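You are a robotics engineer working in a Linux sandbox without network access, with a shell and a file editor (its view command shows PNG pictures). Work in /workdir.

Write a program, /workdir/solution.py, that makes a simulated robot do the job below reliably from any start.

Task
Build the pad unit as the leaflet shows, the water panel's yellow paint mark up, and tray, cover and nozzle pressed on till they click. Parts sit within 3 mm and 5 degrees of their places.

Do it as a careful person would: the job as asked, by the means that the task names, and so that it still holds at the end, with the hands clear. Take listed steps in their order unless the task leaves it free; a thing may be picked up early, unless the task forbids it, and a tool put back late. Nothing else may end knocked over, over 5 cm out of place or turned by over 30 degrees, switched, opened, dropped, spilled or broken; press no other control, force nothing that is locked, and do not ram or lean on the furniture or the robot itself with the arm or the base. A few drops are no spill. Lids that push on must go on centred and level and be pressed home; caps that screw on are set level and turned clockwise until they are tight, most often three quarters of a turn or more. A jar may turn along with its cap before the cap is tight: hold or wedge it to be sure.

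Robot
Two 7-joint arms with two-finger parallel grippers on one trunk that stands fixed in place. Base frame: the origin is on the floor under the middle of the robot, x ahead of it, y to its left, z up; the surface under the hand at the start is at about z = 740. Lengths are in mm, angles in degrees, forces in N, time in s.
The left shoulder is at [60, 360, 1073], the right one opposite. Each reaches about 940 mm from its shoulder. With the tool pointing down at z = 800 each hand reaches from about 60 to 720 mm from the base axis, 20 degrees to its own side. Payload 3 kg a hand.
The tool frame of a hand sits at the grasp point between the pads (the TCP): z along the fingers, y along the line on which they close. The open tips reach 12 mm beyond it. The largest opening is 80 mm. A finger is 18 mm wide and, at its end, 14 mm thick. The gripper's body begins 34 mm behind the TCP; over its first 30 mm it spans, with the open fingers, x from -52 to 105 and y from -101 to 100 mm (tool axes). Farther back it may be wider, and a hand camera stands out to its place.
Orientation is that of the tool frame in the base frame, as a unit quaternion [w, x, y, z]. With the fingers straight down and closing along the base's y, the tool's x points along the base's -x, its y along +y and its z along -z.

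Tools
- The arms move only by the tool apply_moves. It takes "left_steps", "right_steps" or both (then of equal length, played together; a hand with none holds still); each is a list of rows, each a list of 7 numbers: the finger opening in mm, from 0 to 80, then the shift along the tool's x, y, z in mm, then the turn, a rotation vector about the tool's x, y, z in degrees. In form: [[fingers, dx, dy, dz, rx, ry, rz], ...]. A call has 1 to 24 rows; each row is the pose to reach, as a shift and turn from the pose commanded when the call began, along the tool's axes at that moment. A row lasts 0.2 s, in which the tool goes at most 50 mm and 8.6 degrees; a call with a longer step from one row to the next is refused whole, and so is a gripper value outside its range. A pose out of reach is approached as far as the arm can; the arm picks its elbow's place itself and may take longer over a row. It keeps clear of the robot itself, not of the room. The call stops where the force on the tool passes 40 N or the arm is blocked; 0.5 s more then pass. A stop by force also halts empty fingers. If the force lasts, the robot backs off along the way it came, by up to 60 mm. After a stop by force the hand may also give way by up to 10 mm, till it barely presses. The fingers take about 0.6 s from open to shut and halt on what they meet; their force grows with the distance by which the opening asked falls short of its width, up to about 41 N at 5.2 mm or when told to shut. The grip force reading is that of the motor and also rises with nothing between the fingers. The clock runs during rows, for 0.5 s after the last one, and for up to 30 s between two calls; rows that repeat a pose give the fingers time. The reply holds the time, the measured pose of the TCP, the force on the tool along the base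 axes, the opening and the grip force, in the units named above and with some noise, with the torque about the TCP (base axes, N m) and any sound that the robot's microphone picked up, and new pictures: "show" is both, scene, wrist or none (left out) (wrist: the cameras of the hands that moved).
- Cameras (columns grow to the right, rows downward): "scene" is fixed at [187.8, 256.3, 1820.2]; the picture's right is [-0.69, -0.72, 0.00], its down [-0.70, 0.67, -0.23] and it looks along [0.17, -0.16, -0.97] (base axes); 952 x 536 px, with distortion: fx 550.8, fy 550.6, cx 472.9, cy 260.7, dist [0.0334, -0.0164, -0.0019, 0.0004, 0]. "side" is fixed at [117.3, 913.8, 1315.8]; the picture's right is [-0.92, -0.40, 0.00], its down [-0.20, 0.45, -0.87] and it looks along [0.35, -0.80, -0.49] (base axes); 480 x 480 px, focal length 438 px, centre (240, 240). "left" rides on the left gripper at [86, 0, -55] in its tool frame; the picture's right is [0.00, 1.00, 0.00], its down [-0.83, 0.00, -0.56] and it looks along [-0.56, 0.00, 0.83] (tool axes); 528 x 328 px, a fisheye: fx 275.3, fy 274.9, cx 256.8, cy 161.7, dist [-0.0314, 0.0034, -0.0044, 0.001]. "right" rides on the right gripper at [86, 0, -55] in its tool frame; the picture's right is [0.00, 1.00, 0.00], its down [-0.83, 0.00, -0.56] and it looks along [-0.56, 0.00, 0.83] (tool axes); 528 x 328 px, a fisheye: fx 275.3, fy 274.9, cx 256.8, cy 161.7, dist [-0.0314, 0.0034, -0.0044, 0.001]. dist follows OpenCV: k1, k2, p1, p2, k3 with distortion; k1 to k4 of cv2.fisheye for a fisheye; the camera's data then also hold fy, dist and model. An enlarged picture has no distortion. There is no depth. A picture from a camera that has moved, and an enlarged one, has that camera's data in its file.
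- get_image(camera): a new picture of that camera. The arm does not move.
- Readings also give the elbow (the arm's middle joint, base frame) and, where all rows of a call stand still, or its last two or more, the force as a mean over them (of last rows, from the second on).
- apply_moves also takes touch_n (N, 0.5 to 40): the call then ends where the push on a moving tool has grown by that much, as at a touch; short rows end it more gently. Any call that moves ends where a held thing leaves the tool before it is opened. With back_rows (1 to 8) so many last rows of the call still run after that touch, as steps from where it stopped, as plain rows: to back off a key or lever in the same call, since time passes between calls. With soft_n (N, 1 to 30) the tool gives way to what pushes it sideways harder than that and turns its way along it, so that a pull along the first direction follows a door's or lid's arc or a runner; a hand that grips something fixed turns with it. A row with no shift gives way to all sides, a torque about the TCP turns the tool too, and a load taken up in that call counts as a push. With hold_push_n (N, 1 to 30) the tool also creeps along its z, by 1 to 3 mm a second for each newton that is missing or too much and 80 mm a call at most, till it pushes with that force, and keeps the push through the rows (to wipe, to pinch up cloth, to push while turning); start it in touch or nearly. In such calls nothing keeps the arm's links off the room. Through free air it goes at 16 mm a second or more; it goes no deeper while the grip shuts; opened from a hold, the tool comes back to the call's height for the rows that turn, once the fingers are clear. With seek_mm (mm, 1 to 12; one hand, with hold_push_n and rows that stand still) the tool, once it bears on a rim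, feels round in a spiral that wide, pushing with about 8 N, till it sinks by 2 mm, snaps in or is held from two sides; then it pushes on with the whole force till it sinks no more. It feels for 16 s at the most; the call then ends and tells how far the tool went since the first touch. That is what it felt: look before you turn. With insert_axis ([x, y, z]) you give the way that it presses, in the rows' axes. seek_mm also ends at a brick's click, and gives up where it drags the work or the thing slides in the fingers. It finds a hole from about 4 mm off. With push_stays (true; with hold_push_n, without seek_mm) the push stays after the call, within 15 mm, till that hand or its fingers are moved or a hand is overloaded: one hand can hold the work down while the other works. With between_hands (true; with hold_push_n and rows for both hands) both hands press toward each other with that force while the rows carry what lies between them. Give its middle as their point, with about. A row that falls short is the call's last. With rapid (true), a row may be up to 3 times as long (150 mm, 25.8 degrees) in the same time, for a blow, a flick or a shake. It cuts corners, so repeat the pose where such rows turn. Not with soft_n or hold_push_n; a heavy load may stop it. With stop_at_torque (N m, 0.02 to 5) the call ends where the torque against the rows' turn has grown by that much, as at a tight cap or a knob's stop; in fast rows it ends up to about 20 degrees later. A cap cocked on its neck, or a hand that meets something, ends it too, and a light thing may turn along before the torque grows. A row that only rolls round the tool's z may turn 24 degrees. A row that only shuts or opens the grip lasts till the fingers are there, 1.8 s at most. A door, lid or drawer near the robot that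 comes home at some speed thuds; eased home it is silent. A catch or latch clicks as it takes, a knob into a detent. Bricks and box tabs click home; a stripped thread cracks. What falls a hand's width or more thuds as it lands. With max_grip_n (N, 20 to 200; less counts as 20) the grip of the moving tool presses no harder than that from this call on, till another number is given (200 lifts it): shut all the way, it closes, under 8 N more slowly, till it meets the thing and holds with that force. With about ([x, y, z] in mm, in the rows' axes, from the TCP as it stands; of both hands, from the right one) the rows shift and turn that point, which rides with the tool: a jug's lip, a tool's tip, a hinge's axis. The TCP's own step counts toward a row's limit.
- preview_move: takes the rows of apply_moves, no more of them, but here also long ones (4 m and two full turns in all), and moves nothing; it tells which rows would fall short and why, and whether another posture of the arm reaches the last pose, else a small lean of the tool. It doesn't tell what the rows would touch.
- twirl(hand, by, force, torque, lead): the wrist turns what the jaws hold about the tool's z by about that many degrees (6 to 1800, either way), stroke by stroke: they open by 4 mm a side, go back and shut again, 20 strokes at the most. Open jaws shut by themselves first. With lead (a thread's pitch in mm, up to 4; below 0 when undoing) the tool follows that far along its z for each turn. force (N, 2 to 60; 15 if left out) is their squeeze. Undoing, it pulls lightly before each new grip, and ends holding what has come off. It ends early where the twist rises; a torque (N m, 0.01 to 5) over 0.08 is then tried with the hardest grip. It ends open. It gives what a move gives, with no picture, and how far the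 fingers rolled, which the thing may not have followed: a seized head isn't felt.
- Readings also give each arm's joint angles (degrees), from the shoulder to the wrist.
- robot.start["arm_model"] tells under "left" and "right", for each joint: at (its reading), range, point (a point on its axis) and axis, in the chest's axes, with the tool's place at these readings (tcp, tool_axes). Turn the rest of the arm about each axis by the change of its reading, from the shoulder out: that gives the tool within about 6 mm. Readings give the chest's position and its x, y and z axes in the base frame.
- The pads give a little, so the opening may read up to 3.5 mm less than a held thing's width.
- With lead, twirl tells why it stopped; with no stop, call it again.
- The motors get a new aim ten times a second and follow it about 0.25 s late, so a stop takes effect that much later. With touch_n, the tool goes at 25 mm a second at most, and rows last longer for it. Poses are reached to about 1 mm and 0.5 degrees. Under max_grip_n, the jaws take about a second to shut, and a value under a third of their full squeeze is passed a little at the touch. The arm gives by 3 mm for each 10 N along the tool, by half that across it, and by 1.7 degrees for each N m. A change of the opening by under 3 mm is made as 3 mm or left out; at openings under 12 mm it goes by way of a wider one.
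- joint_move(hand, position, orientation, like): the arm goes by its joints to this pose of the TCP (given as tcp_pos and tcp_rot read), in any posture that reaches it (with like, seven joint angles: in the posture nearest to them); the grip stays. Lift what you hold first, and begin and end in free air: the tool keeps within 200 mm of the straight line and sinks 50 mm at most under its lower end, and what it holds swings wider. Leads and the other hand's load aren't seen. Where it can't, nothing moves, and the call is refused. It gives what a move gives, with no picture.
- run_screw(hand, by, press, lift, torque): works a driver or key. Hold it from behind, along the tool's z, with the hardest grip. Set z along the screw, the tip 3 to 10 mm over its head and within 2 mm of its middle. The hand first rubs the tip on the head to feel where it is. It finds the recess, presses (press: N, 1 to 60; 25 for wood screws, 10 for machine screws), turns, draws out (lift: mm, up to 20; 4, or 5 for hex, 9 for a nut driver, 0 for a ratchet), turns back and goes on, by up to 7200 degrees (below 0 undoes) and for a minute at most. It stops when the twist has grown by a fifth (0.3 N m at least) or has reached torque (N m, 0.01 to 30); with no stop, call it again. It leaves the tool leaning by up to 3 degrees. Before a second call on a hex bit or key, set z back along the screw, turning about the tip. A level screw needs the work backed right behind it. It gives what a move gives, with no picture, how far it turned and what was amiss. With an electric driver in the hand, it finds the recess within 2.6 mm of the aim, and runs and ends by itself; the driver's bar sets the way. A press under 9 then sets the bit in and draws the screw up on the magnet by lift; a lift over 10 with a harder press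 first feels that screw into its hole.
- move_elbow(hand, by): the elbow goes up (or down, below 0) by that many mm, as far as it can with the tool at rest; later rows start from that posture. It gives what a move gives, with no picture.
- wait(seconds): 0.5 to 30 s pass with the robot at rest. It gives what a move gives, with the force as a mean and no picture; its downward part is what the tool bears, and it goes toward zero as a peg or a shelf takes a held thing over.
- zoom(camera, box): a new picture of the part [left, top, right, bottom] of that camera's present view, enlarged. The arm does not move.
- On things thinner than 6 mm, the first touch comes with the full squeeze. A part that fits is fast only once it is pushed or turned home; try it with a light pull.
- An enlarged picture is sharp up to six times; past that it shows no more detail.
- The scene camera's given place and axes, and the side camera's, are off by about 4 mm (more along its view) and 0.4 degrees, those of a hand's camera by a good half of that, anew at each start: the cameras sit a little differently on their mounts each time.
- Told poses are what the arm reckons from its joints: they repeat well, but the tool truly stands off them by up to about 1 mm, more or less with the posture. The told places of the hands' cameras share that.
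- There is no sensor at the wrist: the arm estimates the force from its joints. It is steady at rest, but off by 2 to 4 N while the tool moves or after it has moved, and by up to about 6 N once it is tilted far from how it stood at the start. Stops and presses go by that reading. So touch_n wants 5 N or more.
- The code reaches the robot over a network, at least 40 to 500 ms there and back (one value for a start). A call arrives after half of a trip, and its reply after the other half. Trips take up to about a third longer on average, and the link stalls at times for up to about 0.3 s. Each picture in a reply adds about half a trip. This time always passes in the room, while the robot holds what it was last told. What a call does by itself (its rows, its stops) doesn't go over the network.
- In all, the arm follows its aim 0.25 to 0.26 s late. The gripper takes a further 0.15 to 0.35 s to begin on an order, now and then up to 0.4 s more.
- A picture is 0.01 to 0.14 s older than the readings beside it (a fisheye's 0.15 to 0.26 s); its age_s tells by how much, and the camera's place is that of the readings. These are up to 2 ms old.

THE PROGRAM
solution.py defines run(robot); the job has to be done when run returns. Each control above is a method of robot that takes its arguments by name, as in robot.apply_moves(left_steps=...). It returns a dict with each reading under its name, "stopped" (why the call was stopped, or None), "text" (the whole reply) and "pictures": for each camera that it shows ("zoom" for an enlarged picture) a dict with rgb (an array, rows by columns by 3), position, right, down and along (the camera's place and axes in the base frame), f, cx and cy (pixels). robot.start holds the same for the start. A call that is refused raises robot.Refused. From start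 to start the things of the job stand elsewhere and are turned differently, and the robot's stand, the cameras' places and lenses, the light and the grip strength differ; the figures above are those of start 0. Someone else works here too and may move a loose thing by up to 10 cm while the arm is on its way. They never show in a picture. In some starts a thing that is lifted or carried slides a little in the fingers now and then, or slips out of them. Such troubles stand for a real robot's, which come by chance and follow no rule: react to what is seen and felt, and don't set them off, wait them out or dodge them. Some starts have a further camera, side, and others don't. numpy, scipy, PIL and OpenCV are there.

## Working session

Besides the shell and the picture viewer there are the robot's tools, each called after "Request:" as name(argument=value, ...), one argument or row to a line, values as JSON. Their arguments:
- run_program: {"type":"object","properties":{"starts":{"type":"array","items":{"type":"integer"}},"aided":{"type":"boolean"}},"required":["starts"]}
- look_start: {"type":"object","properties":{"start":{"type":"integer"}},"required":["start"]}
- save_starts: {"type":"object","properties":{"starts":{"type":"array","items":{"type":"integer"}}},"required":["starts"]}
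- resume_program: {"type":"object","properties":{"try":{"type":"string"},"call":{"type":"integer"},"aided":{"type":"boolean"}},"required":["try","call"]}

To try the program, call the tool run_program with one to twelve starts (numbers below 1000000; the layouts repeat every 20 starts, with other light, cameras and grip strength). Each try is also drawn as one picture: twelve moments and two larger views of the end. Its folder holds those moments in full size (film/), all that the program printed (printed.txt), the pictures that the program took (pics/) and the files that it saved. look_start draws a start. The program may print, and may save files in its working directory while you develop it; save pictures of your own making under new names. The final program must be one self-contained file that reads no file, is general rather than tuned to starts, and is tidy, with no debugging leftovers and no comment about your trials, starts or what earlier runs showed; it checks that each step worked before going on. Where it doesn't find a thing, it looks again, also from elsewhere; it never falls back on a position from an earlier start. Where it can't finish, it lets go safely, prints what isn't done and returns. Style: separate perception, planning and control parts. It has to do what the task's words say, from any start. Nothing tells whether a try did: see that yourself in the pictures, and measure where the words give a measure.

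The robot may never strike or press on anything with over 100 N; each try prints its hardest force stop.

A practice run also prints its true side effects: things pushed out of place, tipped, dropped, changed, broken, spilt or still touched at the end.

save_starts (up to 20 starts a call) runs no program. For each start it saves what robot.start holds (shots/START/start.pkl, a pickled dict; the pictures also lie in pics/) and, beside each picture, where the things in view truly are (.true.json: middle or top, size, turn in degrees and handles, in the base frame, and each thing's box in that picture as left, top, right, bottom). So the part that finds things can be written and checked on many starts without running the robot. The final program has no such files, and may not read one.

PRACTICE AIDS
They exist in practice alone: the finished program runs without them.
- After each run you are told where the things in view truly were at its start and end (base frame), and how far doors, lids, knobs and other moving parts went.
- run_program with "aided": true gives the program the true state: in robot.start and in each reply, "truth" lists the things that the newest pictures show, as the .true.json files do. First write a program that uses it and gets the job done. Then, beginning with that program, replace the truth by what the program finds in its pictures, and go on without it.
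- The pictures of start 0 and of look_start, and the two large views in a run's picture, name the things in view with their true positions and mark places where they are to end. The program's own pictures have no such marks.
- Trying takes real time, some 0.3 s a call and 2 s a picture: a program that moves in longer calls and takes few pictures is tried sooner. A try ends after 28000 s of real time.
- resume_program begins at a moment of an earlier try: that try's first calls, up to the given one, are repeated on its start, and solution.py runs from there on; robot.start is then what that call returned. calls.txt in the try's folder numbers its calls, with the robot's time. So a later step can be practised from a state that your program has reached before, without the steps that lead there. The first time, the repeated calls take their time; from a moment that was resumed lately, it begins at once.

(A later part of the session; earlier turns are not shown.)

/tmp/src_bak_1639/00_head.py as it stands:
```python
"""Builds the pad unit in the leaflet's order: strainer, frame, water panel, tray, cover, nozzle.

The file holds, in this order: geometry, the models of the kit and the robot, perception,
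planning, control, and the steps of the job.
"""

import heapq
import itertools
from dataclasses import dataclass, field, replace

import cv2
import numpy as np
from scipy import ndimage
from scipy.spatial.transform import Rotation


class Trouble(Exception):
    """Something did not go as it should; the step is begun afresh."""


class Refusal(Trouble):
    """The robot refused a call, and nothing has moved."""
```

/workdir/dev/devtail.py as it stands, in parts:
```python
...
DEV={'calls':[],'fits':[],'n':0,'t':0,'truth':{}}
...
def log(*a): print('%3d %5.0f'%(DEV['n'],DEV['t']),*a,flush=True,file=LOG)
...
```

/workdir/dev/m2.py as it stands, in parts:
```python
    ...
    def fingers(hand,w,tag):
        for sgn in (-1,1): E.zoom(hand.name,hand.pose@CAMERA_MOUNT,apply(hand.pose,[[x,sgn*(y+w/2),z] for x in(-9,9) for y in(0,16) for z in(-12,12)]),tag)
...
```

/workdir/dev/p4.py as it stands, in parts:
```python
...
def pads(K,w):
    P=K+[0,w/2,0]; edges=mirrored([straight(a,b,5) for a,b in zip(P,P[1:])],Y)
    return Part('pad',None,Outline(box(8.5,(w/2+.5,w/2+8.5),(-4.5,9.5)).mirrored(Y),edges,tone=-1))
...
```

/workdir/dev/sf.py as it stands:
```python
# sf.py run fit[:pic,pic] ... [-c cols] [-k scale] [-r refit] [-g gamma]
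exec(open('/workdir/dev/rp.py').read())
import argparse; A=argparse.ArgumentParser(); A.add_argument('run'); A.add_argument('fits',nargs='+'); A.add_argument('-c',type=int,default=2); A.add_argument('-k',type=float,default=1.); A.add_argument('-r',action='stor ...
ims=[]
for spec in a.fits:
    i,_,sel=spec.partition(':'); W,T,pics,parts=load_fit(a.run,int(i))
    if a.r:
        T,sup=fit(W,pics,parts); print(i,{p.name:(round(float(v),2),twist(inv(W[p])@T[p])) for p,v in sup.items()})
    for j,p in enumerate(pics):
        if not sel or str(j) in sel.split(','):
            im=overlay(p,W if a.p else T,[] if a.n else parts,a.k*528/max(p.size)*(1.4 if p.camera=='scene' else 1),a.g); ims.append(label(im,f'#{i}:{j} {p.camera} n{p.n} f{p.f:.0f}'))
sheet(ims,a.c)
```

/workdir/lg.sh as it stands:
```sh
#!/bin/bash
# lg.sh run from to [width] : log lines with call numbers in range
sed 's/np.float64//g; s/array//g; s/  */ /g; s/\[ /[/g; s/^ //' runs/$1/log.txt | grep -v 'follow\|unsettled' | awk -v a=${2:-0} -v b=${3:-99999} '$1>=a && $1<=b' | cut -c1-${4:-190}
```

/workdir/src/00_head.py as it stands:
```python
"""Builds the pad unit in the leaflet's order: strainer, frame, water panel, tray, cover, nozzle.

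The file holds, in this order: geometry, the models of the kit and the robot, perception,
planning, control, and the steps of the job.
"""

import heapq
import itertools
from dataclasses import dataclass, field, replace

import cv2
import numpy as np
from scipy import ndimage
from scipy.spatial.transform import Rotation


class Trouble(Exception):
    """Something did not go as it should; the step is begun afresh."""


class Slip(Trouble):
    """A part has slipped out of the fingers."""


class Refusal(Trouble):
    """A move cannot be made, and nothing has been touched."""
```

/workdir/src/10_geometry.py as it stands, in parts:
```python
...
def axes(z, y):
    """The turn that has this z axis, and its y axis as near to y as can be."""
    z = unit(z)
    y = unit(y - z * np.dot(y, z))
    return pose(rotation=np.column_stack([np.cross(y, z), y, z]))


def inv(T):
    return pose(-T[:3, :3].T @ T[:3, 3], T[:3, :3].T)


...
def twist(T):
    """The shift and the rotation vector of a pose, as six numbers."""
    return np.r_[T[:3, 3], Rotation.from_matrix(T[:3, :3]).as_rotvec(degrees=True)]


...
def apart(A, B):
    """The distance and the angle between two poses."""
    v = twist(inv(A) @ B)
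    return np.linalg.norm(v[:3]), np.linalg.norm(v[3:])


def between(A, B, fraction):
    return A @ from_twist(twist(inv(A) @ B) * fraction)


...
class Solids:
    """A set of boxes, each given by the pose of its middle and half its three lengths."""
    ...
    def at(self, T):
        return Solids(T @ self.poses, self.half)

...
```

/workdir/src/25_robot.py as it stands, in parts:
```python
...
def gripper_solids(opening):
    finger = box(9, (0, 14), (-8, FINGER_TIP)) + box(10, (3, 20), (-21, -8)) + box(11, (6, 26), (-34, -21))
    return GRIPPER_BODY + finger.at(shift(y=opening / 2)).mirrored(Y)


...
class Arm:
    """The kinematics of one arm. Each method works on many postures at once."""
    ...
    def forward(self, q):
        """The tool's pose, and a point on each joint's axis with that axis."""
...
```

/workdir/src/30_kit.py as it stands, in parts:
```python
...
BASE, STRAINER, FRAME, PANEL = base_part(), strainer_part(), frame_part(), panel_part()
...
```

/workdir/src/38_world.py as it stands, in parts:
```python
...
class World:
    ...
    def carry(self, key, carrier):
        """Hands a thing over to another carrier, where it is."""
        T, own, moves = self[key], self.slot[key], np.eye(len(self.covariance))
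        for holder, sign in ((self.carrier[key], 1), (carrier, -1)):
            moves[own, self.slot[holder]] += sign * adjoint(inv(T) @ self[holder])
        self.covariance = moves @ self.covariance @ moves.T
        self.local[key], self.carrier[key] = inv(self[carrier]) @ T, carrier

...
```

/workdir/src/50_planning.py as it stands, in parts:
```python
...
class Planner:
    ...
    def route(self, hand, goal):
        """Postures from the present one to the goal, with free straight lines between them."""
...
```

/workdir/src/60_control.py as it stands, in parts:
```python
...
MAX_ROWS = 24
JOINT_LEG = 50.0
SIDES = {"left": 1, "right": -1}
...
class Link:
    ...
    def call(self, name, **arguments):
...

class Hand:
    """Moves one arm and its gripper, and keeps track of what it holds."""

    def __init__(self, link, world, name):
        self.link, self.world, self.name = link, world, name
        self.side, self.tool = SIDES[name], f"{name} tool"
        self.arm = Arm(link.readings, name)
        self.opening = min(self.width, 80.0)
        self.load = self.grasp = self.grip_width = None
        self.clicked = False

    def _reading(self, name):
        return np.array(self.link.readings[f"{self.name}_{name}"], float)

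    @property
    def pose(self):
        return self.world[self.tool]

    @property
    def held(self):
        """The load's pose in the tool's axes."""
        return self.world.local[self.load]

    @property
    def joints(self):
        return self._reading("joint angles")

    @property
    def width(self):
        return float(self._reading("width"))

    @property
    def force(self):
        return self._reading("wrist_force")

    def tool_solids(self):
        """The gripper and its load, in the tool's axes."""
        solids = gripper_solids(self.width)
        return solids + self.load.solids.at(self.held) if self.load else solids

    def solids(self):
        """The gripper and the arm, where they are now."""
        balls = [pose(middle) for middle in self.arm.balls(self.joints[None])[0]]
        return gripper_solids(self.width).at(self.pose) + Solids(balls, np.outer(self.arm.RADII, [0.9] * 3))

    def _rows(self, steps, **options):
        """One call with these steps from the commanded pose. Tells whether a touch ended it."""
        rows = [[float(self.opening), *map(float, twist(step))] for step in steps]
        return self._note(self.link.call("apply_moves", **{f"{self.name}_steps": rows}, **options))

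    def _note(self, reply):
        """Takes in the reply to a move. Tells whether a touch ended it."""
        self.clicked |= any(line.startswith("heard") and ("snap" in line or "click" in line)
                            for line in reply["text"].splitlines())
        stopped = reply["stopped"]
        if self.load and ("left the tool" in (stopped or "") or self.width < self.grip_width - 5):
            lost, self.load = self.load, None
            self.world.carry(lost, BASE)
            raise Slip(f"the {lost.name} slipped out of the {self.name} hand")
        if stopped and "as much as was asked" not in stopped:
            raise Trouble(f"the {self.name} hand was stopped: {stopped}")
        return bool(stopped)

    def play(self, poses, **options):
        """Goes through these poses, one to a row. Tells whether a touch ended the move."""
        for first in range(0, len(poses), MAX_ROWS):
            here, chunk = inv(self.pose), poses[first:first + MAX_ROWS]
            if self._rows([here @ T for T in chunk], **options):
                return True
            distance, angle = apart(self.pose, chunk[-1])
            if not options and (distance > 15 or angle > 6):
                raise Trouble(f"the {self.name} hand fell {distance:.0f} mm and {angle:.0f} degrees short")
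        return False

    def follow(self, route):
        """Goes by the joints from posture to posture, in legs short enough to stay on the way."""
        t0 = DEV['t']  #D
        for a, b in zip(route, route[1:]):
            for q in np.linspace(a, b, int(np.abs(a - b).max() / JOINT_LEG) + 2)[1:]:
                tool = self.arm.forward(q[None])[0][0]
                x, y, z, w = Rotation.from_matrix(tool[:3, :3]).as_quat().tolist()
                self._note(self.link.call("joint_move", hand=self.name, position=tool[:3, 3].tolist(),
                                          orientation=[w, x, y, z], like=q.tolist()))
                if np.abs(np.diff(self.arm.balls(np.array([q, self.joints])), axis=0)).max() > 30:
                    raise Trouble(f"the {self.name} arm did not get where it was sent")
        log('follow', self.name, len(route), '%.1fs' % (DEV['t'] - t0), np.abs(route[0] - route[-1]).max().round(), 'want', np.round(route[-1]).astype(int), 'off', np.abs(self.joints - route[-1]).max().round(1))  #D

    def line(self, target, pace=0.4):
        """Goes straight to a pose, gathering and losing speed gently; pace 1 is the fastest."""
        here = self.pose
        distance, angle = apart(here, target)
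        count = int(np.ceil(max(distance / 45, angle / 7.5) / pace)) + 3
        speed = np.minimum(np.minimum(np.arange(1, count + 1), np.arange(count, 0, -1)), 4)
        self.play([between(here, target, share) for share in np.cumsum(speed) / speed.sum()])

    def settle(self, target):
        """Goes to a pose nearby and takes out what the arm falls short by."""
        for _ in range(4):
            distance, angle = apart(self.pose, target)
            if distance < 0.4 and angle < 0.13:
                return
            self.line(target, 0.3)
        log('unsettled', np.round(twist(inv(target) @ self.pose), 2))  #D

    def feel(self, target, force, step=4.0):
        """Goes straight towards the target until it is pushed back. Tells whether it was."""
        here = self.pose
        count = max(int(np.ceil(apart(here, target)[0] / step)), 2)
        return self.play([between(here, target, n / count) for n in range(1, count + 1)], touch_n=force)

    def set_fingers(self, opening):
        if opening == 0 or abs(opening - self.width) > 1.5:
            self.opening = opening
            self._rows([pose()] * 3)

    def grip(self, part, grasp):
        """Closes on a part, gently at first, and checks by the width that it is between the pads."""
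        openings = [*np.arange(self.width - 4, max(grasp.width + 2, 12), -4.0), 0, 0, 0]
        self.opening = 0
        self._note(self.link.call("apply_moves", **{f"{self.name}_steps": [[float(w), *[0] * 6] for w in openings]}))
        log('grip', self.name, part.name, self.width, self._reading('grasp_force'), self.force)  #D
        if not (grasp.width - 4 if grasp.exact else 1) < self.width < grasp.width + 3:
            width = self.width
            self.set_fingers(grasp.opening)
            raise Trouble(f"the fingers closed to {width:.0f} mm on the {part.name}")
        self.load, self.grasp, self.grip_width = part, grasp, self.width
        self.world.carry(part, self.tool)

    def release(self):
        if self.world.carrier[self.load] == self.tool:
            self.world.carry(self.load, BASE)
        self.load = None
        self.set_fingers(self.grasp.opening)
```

View /workdir/start0/pics/000_scene.png

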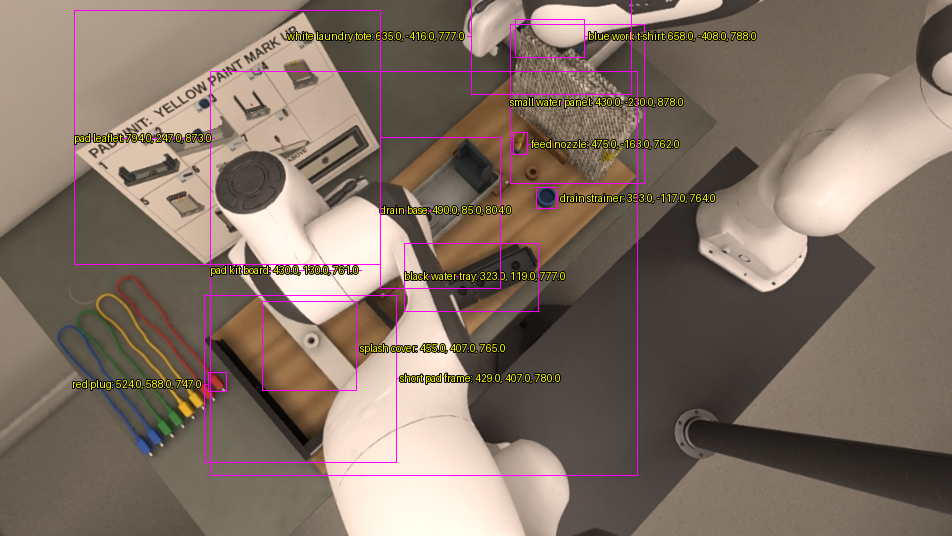

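```bash
cd /workdir && ./lg.sh 021_start27 400 700 200 | grep -v "track s\|ends"; head -c 2500 runs/021_start27/calls.txt
```

```text
400 526 #80 track lllr tray 0.75(0.8, 0.69, 45) d2.2/0.3 T-B[1.1 -1.6 -0.2] y-90.0 t1; frame 0.50(0.61, 0.39, 21) d1.3/0.7 T-B[-0.1 -1.6 1.6] y-90.0 t0; base 0.45(0.48, 0.41, 4) d1.0/0.3 T-B[0.3 -2.1 
400 526 > tray off [-1.7 1.8 80.2 0.1 0.3 0.7] doubt [0.54 0.39 0.5 ] ('slid', ([-1.9, 0. , -0. , -0.1, 0.1, -0.3]))
411 536 #81 track lllrr tray 0.72(0.76, 0.68, 53) d0.2/0.4 T-B[1.4 -1.5 -0.6] y-91.0 t0; frame 0.65(0.69, 0.62, 18) d0.4/0.1 T-B[-0.3 -1.3 1.7] y-90.0 t0; base 0.53(0.54, 0.52, 7) d0.6/0.1 T-B[0.3 -1.
411 536 > tray off [-0.3 0.6 52.8 0.2 0.2 -0.1] doubt [0.45 0.33 0.45] ('slid', ([-1.5, -0.1, -0.2, -0.5, -0.1, -0.4]))
425 553 #82 track llrr tray 0.73(0.75, 0.71, 42) d0.4/0.2 T-B[1.1 -1.7 -1. ] y-91.0 t0; frame 0.64(0.66, 0.63, 14) d0.4/0.1 T-B[-0.2 -1.1 1.6] y-90.0 t0; base 0.54(0.55, 0.53, 7) d0.3/0.1 T-B[1.4 -1.1
425 553 > tray off [-0. 0.6 32.1 0. -0. 0. ] doubt [0.5 0.38 0.49] ('slid', ([-1.7, -0.2, -0.2, -0.7, -0.2, -0.3]))
426 559 down True [-0.5 -0.1 3.5] False [-0.6 2.1 1. ]
430 560 #83 track lrr tray 0.71(0.74, 0.69, 34) d0.1/0.2 T-B[0.8 -1.3 -0.3] y-91.0 t0; frame 0.62(0.65, 0.6, 11) d1.0/0.1 T-B[0. -1.3 1.5] y-90.0 t0; base 0.60(0.6, 0.6, 8) d0.6/0.1 T-B[1.1 -0.6 -0.6]
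430 560 > tray off [-1.4 1. 3.3 -0.1 0.4 0.1] doubt [0.49 0.4 0.6 ] ('slid', ([-1.6, -0.2, -0.3, -0.8, -0.4, -0.4]))
431 566 TEXT ['heard: snap']
431 566 press [-0.2 1.9 1.1] True [-2.2 -0.8 2.3]
435 567 #84 track lrr tray 0.68(0.73, 0.64, 32) d0.8/0.8 T-B[0.8 -1.7 -0.8] y-91.0 t0; frame 0.68(0.69, 0.66, 11) d0.5/0.4 T-B[-0.5 -0.5 2.3] y-90.0 t0; base 0.59(0.59, 0.58, 8) d0.2/0.1 T-B[1.1 -0.3 
435 567 > tray off [-2.7 2.3 1.6 -0. -0. 0.5] doubt [0.5 0.4 0.64] ('slid', ([-1.6, -0.2, -0.9, -1.4, 0.1, -0.4]))
442 574 #85 track llrr tray 0.77(0.77, 0.76, 76) d1.3/0.6 T-B[1.5 -1.2 -1.8] y-91.0 t0; frame 0.70(0.7, 0.7, 13) d0.3/0.2 T-B[-0.5 -0.4 1.3] y-90.0 t0; base 0.56(0.56, 0.56, 7) d0.2/0.0 T-B[0.9 -0.3 -
442 574 > FINAL True tray off [-3.2 2.2 2.6 -0.4 -0.3 0.5] doubt [0.5 0.41 0.56]
449 584 plan cover ('left', '6.0', ([0., 0., -1., 127., 127., 0.]), 45, ([12., 14., 0., 137., -1., 29., 13.]), ([588., -65., 1112.]))
453 591 #88 track l cover 0.85(0.89, 0.8, 15) d0.6/0.1 T-B[1.5 0. -3. ] y0.0 t0
453 591 moved by 0.7
466 610 #89 track l cover 0.72(0.8, 0.64, 13) d1.5/0.1 T-B[3. -0.1 -3.1] y0.0 t0
466 610 moved by 1.5
471 618 grip left cover 26.0 32.2 [-1.7 -0.8 -0.7]
475 624 #90 track l cover 0.68(0.71, 0.64, 10) d0.8/0.5 T-B[3.8 -0.3 -3.1] y0.0 t0
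480 630 #91 track l cover 0.67(0.77, 0.58, 10) d4.4/0.2 T-B[0.1 -4.7 -5.2] y-91.0 t0; tray 0.84(0.84, 0.84, 4) d0.2/0.0 T-B[1.6 -1.2 -1.7] y-91.0 t0; frame 0.00 d0.2/0.0 T-B[-0.3 -0.5 1.4] y-90.0 t0
480 630 #92 track l cover 0.67(0.77, 0.58, 10) d4.4/0.2 T-B[0.1 -4.7 -5.2] y-91.0 t0; tray 0.84(0.84, 0.84, 4) d0.2/0.0 T-B[1.6 -1.2 -1.7] y-91.0 t0
480 630 views right 38 [([-188, 69, 107], 7.2, 8.9), ([32, -182, 220], 7.4, 9.0), ([-238, 87, 135], 7.3, 9.0)]
489 640 #93 track lrrr cover 0.73(0.76, 0.71, 25) d4.3/0.5 T-B[0.6 -1.1 -2.3] y-91.0 t0; tray 0.75(0.81, 0.68, 46) d0.3/0.3 T-B[1.9 -1. -1.6] y-91.0 t0; frame 0.44(0.45, 0.43, 6) d0.5/0.2 T-B[0.4 -0.7
489 640 > cover off [-0. -2.1 36.1 -0.2 -0.4 -0. ] doubt [0.35 0.3 0.27] ('slid', ([-1.6, -0.2, 6.7, -0.3, 0.2, -0. ]))
500 650 #94 track llrrr cover 0.80(0.81, 0.79, 33) d0.5/0.1 T-B[0.3 -1. -2.2] y-91.0 t1; tray 0.75(0.77, 0.73, 25) d0.5/0.1 T-B[1.4 -0.8 -1.6] y-91.0 t0; frame 0.49(0.55, 0.43, 9) d0.4/0.5 T-B[0.7 -2.
500 650 > cover off [-1. -0.2 13.1 0.3 0.2 0.1] doubt [0.33 0.25 0.27] ('slid', ([-1. , -0.2, 6.1, -0.2, 0.2, -0.1]))
505 661 down True [0.4 -0.4 1.1] False [-2.4 0.2 -0.1]
511 662 #95 track llrrr cover 0.78(0.82, 0.75, 28) d0.2/0.4 T-B[1.1 -1.8 -2.4] y-91.0 t0; tray 0.76(0.81, 0.72, 27) d0.1/0.2 T-B[1.3 -1. -1.7] y-91.0 t0; frame 0.51(0.57, 0.44, 9) d0.1/0.1 T-B[0.5 -2.
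511 662 > cover off [0.2 -0.3 1.2 0.1 -0.1 0. ] doubt [0.35 0.24 0.38] ('slid', ([-0.7, -0.1, 5.9, -0. , 0.6, -0.1]))
512 668 TEXT ['heard: snap']
512 668 press [1.1 -0.4 -1.4] True [0.3 2.4 0.3]
518 669 #96 track llrrr cover 0.78(0.82, 0.75, 28) d1.6/0.2 T-B[1.3 -1.6 -2.5] y-91.0 t0; tray 0.80(0.81, 0.79, 30) d0.5/0.3 T-B[0.9 -2.2 -1.7] y-91.0 t0; frame 0.48(0.53, 0.42, 9) d0.2/0.2 T-B[0.3 -2
518 669 > cover off [0.6 -0.8 0.3 0.3 -0.1 0.3] doubt [0.24 0.21 0.29] ('slid', ([-0.3, -0.2, 4.1, 0.1, 0.8, -0.1]))
526 676 #97 track llrrr cover 0.86(0.88, 0.84, 42) d0.8/0.1 T-B[1. -0.9 -2.4] y-91.0 t0; tray 0.77(0.83, 0.7, 47) d0.3/0.3 T-B[1.1 -1. -1.7] y-91.0 t0; frame 0.53(0.59, 0.47, 9) d0.1/0.1 T-B[0.3 -2.3 
526 676 > FINAL True cover off [-0. -0.2 0.2 0.1 -0.3 0. ] doubt [0.24 0.18 0.24]
534 692 plan nozzle ('right', '13.8', ([3., 0., 22., -0., -90., -0.]), 30.5, ([4., 15., 0., 138., -0., 27., -69.]), ([588., -65., 1112.]))
534 692 aside nozzle ('right', '5.9', ([3., 0., 7., -0., -90., -0.]), 30, ([6., 16., 0., 137., -0., 28., -68.]), ([409., 62., 763.]))
538 702 #99 track r nozzle 0.84(0.84, 0.84, 15) d1.4/0.4 T-B[-0.7 0.2 -0.3] y-16.0 t90
538 702 moved by 1.5
551 722 #100 track r nozzle 0.47(0.49, 0.45, 11) d0.5/0.3 T-B[-0.7 -0.2 -0.6] y-16.0 t90
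551 722 moved by 0.6
556 730 grip right nozzle 21.5 31.9 [-0.1 1.4 0.2]
560 735 #101 track r nozzle 0.78(0.79, 0.77, 8) d2.3/0.5 T-B[0.1 1.2 -2.3] y-16.0 t90
564 741 #102 track r nozzle 0.75(0.77, 0.73, 8) d0.3/0.8 T-B[-1. 1.3 -1.9] y28.0 t91
570 750 #103 track r nozzle 0.84(0.84, 0.84, 14) d2.0/0.3 T-B[0.2 -0.3 -1.3] y29.0 t90
570 750 moved by 2.1
570 750 plan nozzle ('right', '6.9', ([3., 0., 22., -0., -90., -0.]), 30.5, ([48., 20., 0., 129., -0., 31., -70.]), ([588., -65., 1112.]))
574 755 #104 track r nozzle 0.84(0.85, 0.84, 14) d0.2/0.1 T-B[0.3 -0.1 -1.3] y29.0 t90
574 755 moved by 0.3
587 775 #105 track r nozzle 0.79(0.8, 0.79, 11) d0.3/0.1 T-B[0.6 -0. -1.1] y29.0 t90
587 775 moved by 0.4
592 783 grip right nozzle 15.8 32.3 [0.5 0. -0.9]
594 787 #106 track nozzle 0.00 d0.0/0.0 T-B[1.1 0.2 -80.9] y29.0 t90
594 787 #107 track nozzle 0.00 d0.0/0.0 T-B[1.1 0.2 -80.9] y29.0 t90
598 794 #108 track nozzle 0.00 d0.0/0.0; cover 0.00 d0.0/0.0; tray 0.00 d0.0/0.0
598 794 #109 track nozzle 0.00 d0.0/0.0; cover 0.00 d0.0/0.0; tray 0.00 d0.0/0.0
598 794 views left 13 [([67, 117, 161], 10.9, 12.7), ([32, 184, 222], 13.2, 14.5), ([93, 161, 222], 13.3, 15.7)]
602 800 #110 track l nozzle 0.88(0.88, 0.89, 8) d0.6/0.9 T-B[0.9 0.4 0.5] y90.0 t1; cover 0.80(0.84, 0.76, 12) d0.5/0.1 T-B[0.5 -1.1 -2.3] y-91.0 t0; tray 0.88(0.9, 0.87, 11) d0.6/0.1 T-B[0.6 -1. -1.9
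602 800 > nozzle off [0.2 0.4 50.8 -1.1 -0.2 -0. ] doubt [0.55 0.87 0.9 ] ('slid', ([-0.5, 0.2, 0.4, 0. , -0.3, 0.9]))
610 809 #111 track lr nozzle 0.86(0.85, 0.86, 7) d0.9/0.2 T-B[0.9 -0.3 0. ] y90.0 t1; cover 0.71(0.79, 0.64, 13) d0.4/0.1 T-B[0.8 -0.8 -2.1] y-91.0 t0; tray 0.86(0.88, 0.84, 9) d0.2/0.1 T-B[0.7 -0.8 -
610 809 > nozzle off [-0. -0.4 21.4 0.1 0.3 -0.3] doubt [0.43 0.64 0.43] ('slid', ([-0.1, 0.3, 0.2, -0.1, -0.1, 0.8]))
615 819 down True [-0.4 0.2 3.6] False [4.9 5.5 -2.5]
618 820 #112 track lr nozzle 0.84(0.83, 0.85, 5) d0.7/0.2 T-B[0.7 -0.8 -0.8] y90.0 t1; cover 0.79(0.83, 0.74, 11) d0.1/0.0 T-B[0.8 -0.8 -2.2] y-91.0 t0; tray 0.85(0.88, 0.82, 9) d0.2/0.1 T-B[0.8 -0.7 
618 820 > nozzle off [-0.1 0.1 4.1 0. -0.4 -0.3] doubt [0.63 0.76 0.4 ] ('slid', ([0.5, 0.2, -0.4, -0.2, -0.3, 0.8]))
619 826 TEXT ['heard: snap']
619 826 press [-0.4 0. -2.4] True [3.1 4.8 -2.4]
622 827 #113 track lr nozzle 0.84(0.82, 0.85, 5) d1.0/0.8 T-B[1.1 -0.9 -0.5] y90.0 t1; cover 0.75(0.81, 0.69, 11) d0.5/0.1 T-B[0.3 -0.8 -2.4] y-91.0 t0; tray 0.83(0.87, 0.78, 9) d0.5/0.1 T-B[0.4 -0.6 
622 827 > nozzle off [-0.1 -0.1 -1.4 -0.4 -0.7 0. ] doubt [0.64 0.85 0.39] ('slid', ([1.4, 0.2, -0.2, -0.2, -1.1, 0.8]))
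627 833 #114 track lr nozzle 0.83(0.86, 0.79, 19) d0.3/1.0 T-B[0.9 -1. -0.3] y90.0 t1; cover 0.68(0.81, 0.54, 16) d0.3/0.1 T-B[0.9 -0.8 -2.3] y-91.0 t0; tray 0.86(0.89, 0.83, 17) d0.4/0.4 T-B[1.2 -0.5
627 833 > FINAL True nozzle off [-0. -0.1 -1.5 0.5 -0.6 -0.2] doubt [0.42 0.43 0.26]
633 846 cpu 36.909644231
1 1.8 s apply_moves
2 3.7 s apply_moves
3 5.4 s joint_move
4 7.1 s joint_move
5 8.8 s joint_move
6 10.0 s wait
7 10.2 s zoom
8 10.4 s zoom
9 10.7 s zoom
10 12.0 s zoom
11 12.3 s zoom
12 13.8 s zoom
13 14.9 s zoom
14 15.7 s zoom
15 16.8 s zoom
16 17.7 s zoom
17 18.5 s zoom
18 18.9 s zoom
19 19.1 s zoom
20 19.8 s zoom
21 20.1 s zoom
22 20.5 s zoom
23 20.9 s zoom
24 21.2 s zoom
25 21.5 s zoom
26 25.9 s joint_move
27 28.6 s joint_move
28 30.4 s joint_move
29 31.6 s wait
30 31.8 s zoom
31 32.1 s zoom
32 32.9 s zoom
33 35.5 s apply_moves
34 37.6 s joint_move
35 39.7 s joint_move
36 40.9 s wait
37 41.1 s zoom
38 41.5 s zoom
39 41.8 s zoom
40 42.1 s zoom
41 42.5 s zoom
42 42.8 s zoom
43 43.7 s zoom
44 48.2 s joint_move
45 50.4 s joint_move
46 51.5 s joint_move
47 52.7 s wait
48 52.9 s zoom
49 54.7 s apply_moves
50 56.4 s apply_moves
51 57.9 s apply_moves
52 59.3 s apply_moves
53 60.8 s apply_moves
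54 62.5 s apply_moves
55 65.5 s apply_moves
56 67.0 s apply_moves
57 68.5 s apply_moves
58 70.0 s apply_moves
59 71.5 s apply_moves
60 72.6 s wait
61 72.8 s zoom
62 74.4 s apply_moves
63 75.8 s apply_moves
64 77.3 s apply_moves
65 78.8 s apply_moves
66 81.4 s apply_moves
67 83.0 s apply_moves
68 85.5 s apply_moves
69 86.7 s wait
70 86.8 s zoom
71 89.4 s joint_move
72 91.2 s joint_move
73 92.4 s wait
74 92.6 s zoom
75 94.9 s joint_move
76 96.8 s joint_move
77 98.8 s joint_move
78 100.8 s joint_move
79 102.0 s joint_move
80 103.2 s wait
81 103.4 s zoom
82 103.7 s zoom
83 106.1 s apply_moves
84 107.6 s apply_moves
85 109.1 s apply_moves
86 110.5 s apply_moves
87 112.0 s apply_moves
88 113.2 s wait
89 113.4 s zoom
90 114.6 s apply_moves
91 116.1 s apply_moves
92 117.6 s apply_moves
93 119.1 s apply_moves
94 120.5 s apply_moves
95 121.7 s wait
96 121.9 s zoom
97 123.5 s apply_moves
98 125.0 s apply_moves
99 126.4 s apply_moves
100 127.9 s apply_moves
101 130.8 s apply_moves
102 132.0 s wait
103 132.2 s zoom
104 133.8 s apply_moves
105 136.3 s apply_moves
106 137.4 s wait
107 137.6 s zoom
108 139.5 s joint_move
109 141.0 s joint_move
110 143.0 s joint_move
111 144.9 s joint_move
112 146.9 s joint_move
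113 149.0 s joint_move
114 150.6 s joint_move
115 152.2 s joint_move
116 153.8 s apply_moves
117 155.0 s wait
118 155.2 s zoom
119 155.5 s zoom
120 155.9 s zoom
121 156.2 s zoom
122 156.6 s zoom
123 158.8 s joint_move
124 160.6 s joint_move
125 162.5 s joint_move
126 163.6 s wait
127 163.8 s zoom
128 165.6 s apply_moves
129 167.3 s apply_moves
130 168.8 s apply_moves
131 170.2 s 
```

View /workdir/runs/021_start27/film.png

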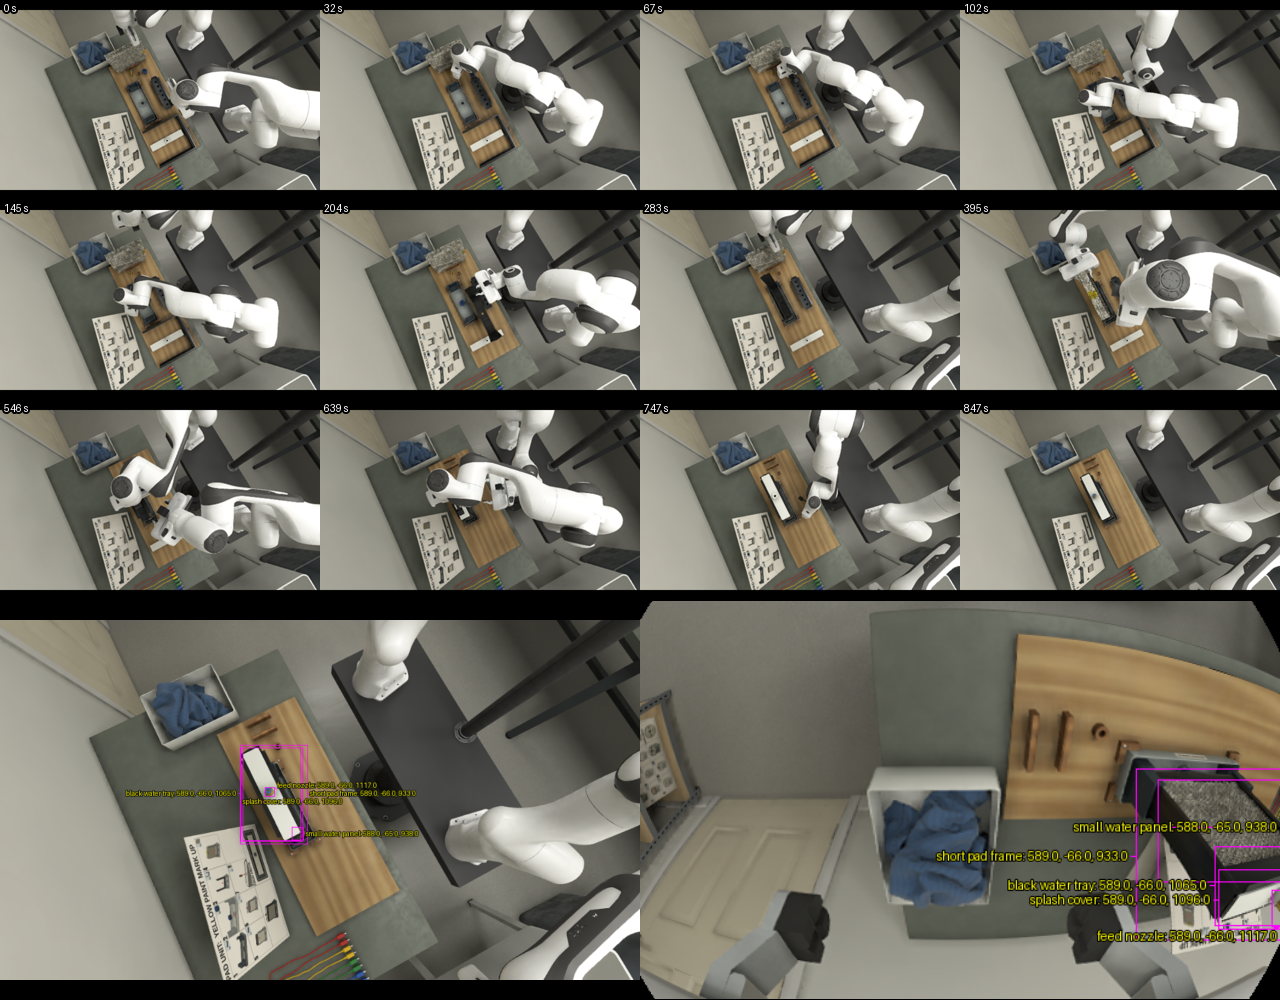

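```bash
cd /workdir && cp -r src /tmp/src_bak_$(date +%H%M) && python - <<'EOF'
import re
p='src/60_control.py'; s=open(p).read()
a=s.index('class Hand:')
s=s[:a]+'''class Hand:
    """Moves one arm and its gripper, and keeps track of what it holds."""

    def __init__(self, link, world, name):
        self.link, self.world, self.name = link, world, name
        self.side, self.tool = SIDES[name], f"{name} tool"
        self.arm = Arm(link.readings, name)
        self.command, self.opening = self.told, min(self.width, 80.0)
        self.load = self.grasp = self.grip_width = None
        self.clicked = False

    def _reading(self, name):
        return np.array(self.link.readings[f"{self.name}_{name}"], float)

    @property
    def told(self):
        return self.world[f"{self.name} as told"]

    @property
    def pose(self):
        return self.world[self.tool]

    @property
    def aim(self):
        """Where the tool has been sent; friction in the joints keeps it a little off that."""
        return self.command @ self.world.local[self.tool]

    @property
    def held(self):
        """The load's pose in the tool's axes."""
        return self.world.local[self.load]

    @property
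    def joints(self):
        return self._reading("joint angles")

    @property
    def width(self):
        return float(self._reading("width"))

    def tool_solids(self):
        """The gripper and its load, in the tool's axes."""
        solids = gripper_solids(self.width)
        return solids + self.load.solids.at(self.held) if self.load else solids

    def solids(self):
        """The gripper and the arm, where they are now."""
        balls = [pose(middle) for middle in self.arm.balls(self.joints[None])[0]]
        return gripper_solids(self.width).at(self.pose) + Solids(balls, np.outer(self.arm.RADII, [0.9] * 3))

    def _move(self, name, commands, **arguments):
        """Makes a call that goes through these commanded poses. Tells whether a touch ended it."""
        reply = self.link.call(name, **arguments)
        stopped = reply["stopped"] or ""
        self.clicked |= any(line.startswith("heard") and ("snap" in line or "click" in line)
                            for line in reply["text"].splitlines())
        if stopped:
            passed = [between(a, b, share) for a, b in zip([self.command, *commands], commands)
                      for share in np.linspace(0, 1, 9)]
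            commands = [min(passed, key=lambda T: apart(T, self.told)[0])]
        self.command = commands[-1] if np.less(apart(commands[-1], self.told), (3, 1.5)).all() else self.told
        if self.command is not commands[-1]: log('aim reset', self.name, name, np.round(twist(inv(commands[-1]) @ self.told), 1))  #D
        if self.load and ("left the tool" in stopped or self.width < self.grip_width - 5):
            lost, self.load = self.load, None
            self.world.carry(lost, BASE)
            raise Slip(lost)
        if stopped and "as much as was asked" not in stopped:
            raise Trouble(f"the {self.name} hand was stopped: {stopped}")
        return bool(stopped)

    def _rows(self, openings, commands, **options):
        rows = [[float(opening), *map(float, twist(inv(self.command) @ T))] for opening, T in zip(openings, commands)]
        return self._move("apply_moves", commands, **{f"{self.name}_steps": rows}, **options)

    def play(self, poses, **options):
        """Goes through these poses, one to a row. Tells whether a touch ended the move."""
        commands = np.array(poses) @ inv(self.world.local[self.tool])
        for first in range(0, len(commands), MAX_ROWS):
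            chunk = list(commands[first:first + MAX_ROWS])
            if self._rows([self.opening] * len(chunk), chunk, **options):
                return True
            distance, angle = apart(self.told, chunk[-1])
            if distance > 15 or angle > 6:
                raise Trouble(f"the {self.name} hand fell {distance:.0f} mm and {angle:.0f} degrees short")
        return False

    def follow(self, route):
        """Goes by the joints from posture to posture, in legs short enough to stay on the way."""
        t0 = DEV['t']  #D
        for a, b in zip(route, route[1:]):
            for q in np.linspace(a, b, int(np.abs(a - b).max() / JOINT_LEG) + 2)[1:]:
                tool = self.arm.forward(q[None])[0][0]
                x, y, z, w = Rotation.from_matrix(tool[:3, :3]).as_quat().tolist()
                self._move("joint_move", [tool], hand=self.name, position=tool[:3, 3].tolist(),
                           orientation=[w, x, y, z], like=q.tolist())
                if np.abs(np.diff(self.arm.balls(np.array([q, self.joints])), axis=0)).max() > 30:
                    raise Trouble(f"the {self.name} arm did not get where it was sent")
        log('follow', self.name, len(route), '%.1fs' % (DEV['t'] - t0), np.abs(route[0] - route[-1]).max().round(), 'want', np.round(route[-1]).astype(int), 'off', np.abs(self.joints - route[-1]).max().round(1))  #D

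    def line(self, target, pace=0.3):
        """Goes straight to a pose, gathering and losing speed gently; pace 1 is the fastest."""
        distance, angle = apart(self.aim, target)
        count = int(np.ceil(max(distance / 45, angle / 7.5) / pace)) + 3
        speed = np.minimum(np.minimum(np.arange(1, count + 1), np.arange(count, 0, -1)), 4)
        self.play([between(self.aim, target, share) for share in np.cumsum(speed) / speed.sum()])

    def feel(self, targets, force, step=4.0):
        """Goes straight from target to target until it is pushed back. Tells whether it was."""
        poses = []
        for a, b in zip([self.aim, *targets], targets):
            distance, angle = apart(a, b)
            count = max(int(np.ceil(max(distance, 4 * angle) / step)), 1)
            poses += [between(a, b, n / count) for n in range(1, count + 1)]
        return self.play(poses, touch_n=force)

    def set_fingers(self, opening):
        if opening == 0 or abs(opening - self.width) > 1.5:
            self.opening = opening
            self._rows([opening] * 3, [self.command] * 3)

    def grip(self, part, grasp):
        """Closes on a part, gently at first, and checks by the width that it is between the pads."""
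        openings = [*np.arange(self.width - 4, max(grasp.width + 2, 12), -4.0), 0, 0, 0]
        self.opening = 0
        self._rows(openings, [self.command] * len(openings))
        log('grip', self.name, part.name, self.width, self._reading('grasp_force'), self._reading('wrist_force'))  #D
        if not (grasp.width - 4 if grasp.exact else 1) < self.width < grasp.width + 3:
            width = self.width
            self.set_fingers(grasp.opening)
            raise Trouble(f"the fingers closed to {width:.0f} mm on the {part.name}")
        self.load, self.grasp, self.grip_width = part, grasp, self.width
        self.world.carry(part, self.tool)

    def release(self):
        if self.world.carrier[self.load] == self.tool:
            self.world.carry(self.load, BASE)
        self.load = None
        self.set_fingers(self.grasp.opening)


'''
open(p,'w').write(s)
p='src/00_head.py'; s=open(p).read()
s=s.replace('''    """A part has slipped out of the fingers."""
''','''    """A part has slipped out of the fingers."""

    def __init__(self, part):
        super().__init__(f"the {part.name} slipped out of the fingers")
        self.part = part
''')
open(p,'w').write(s)
EOF
export OMP_NUM_THREADS=1; python dev/sf.py 021_start27 48 50 -c 3 -k 0.9
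```

```text
(no output)
```

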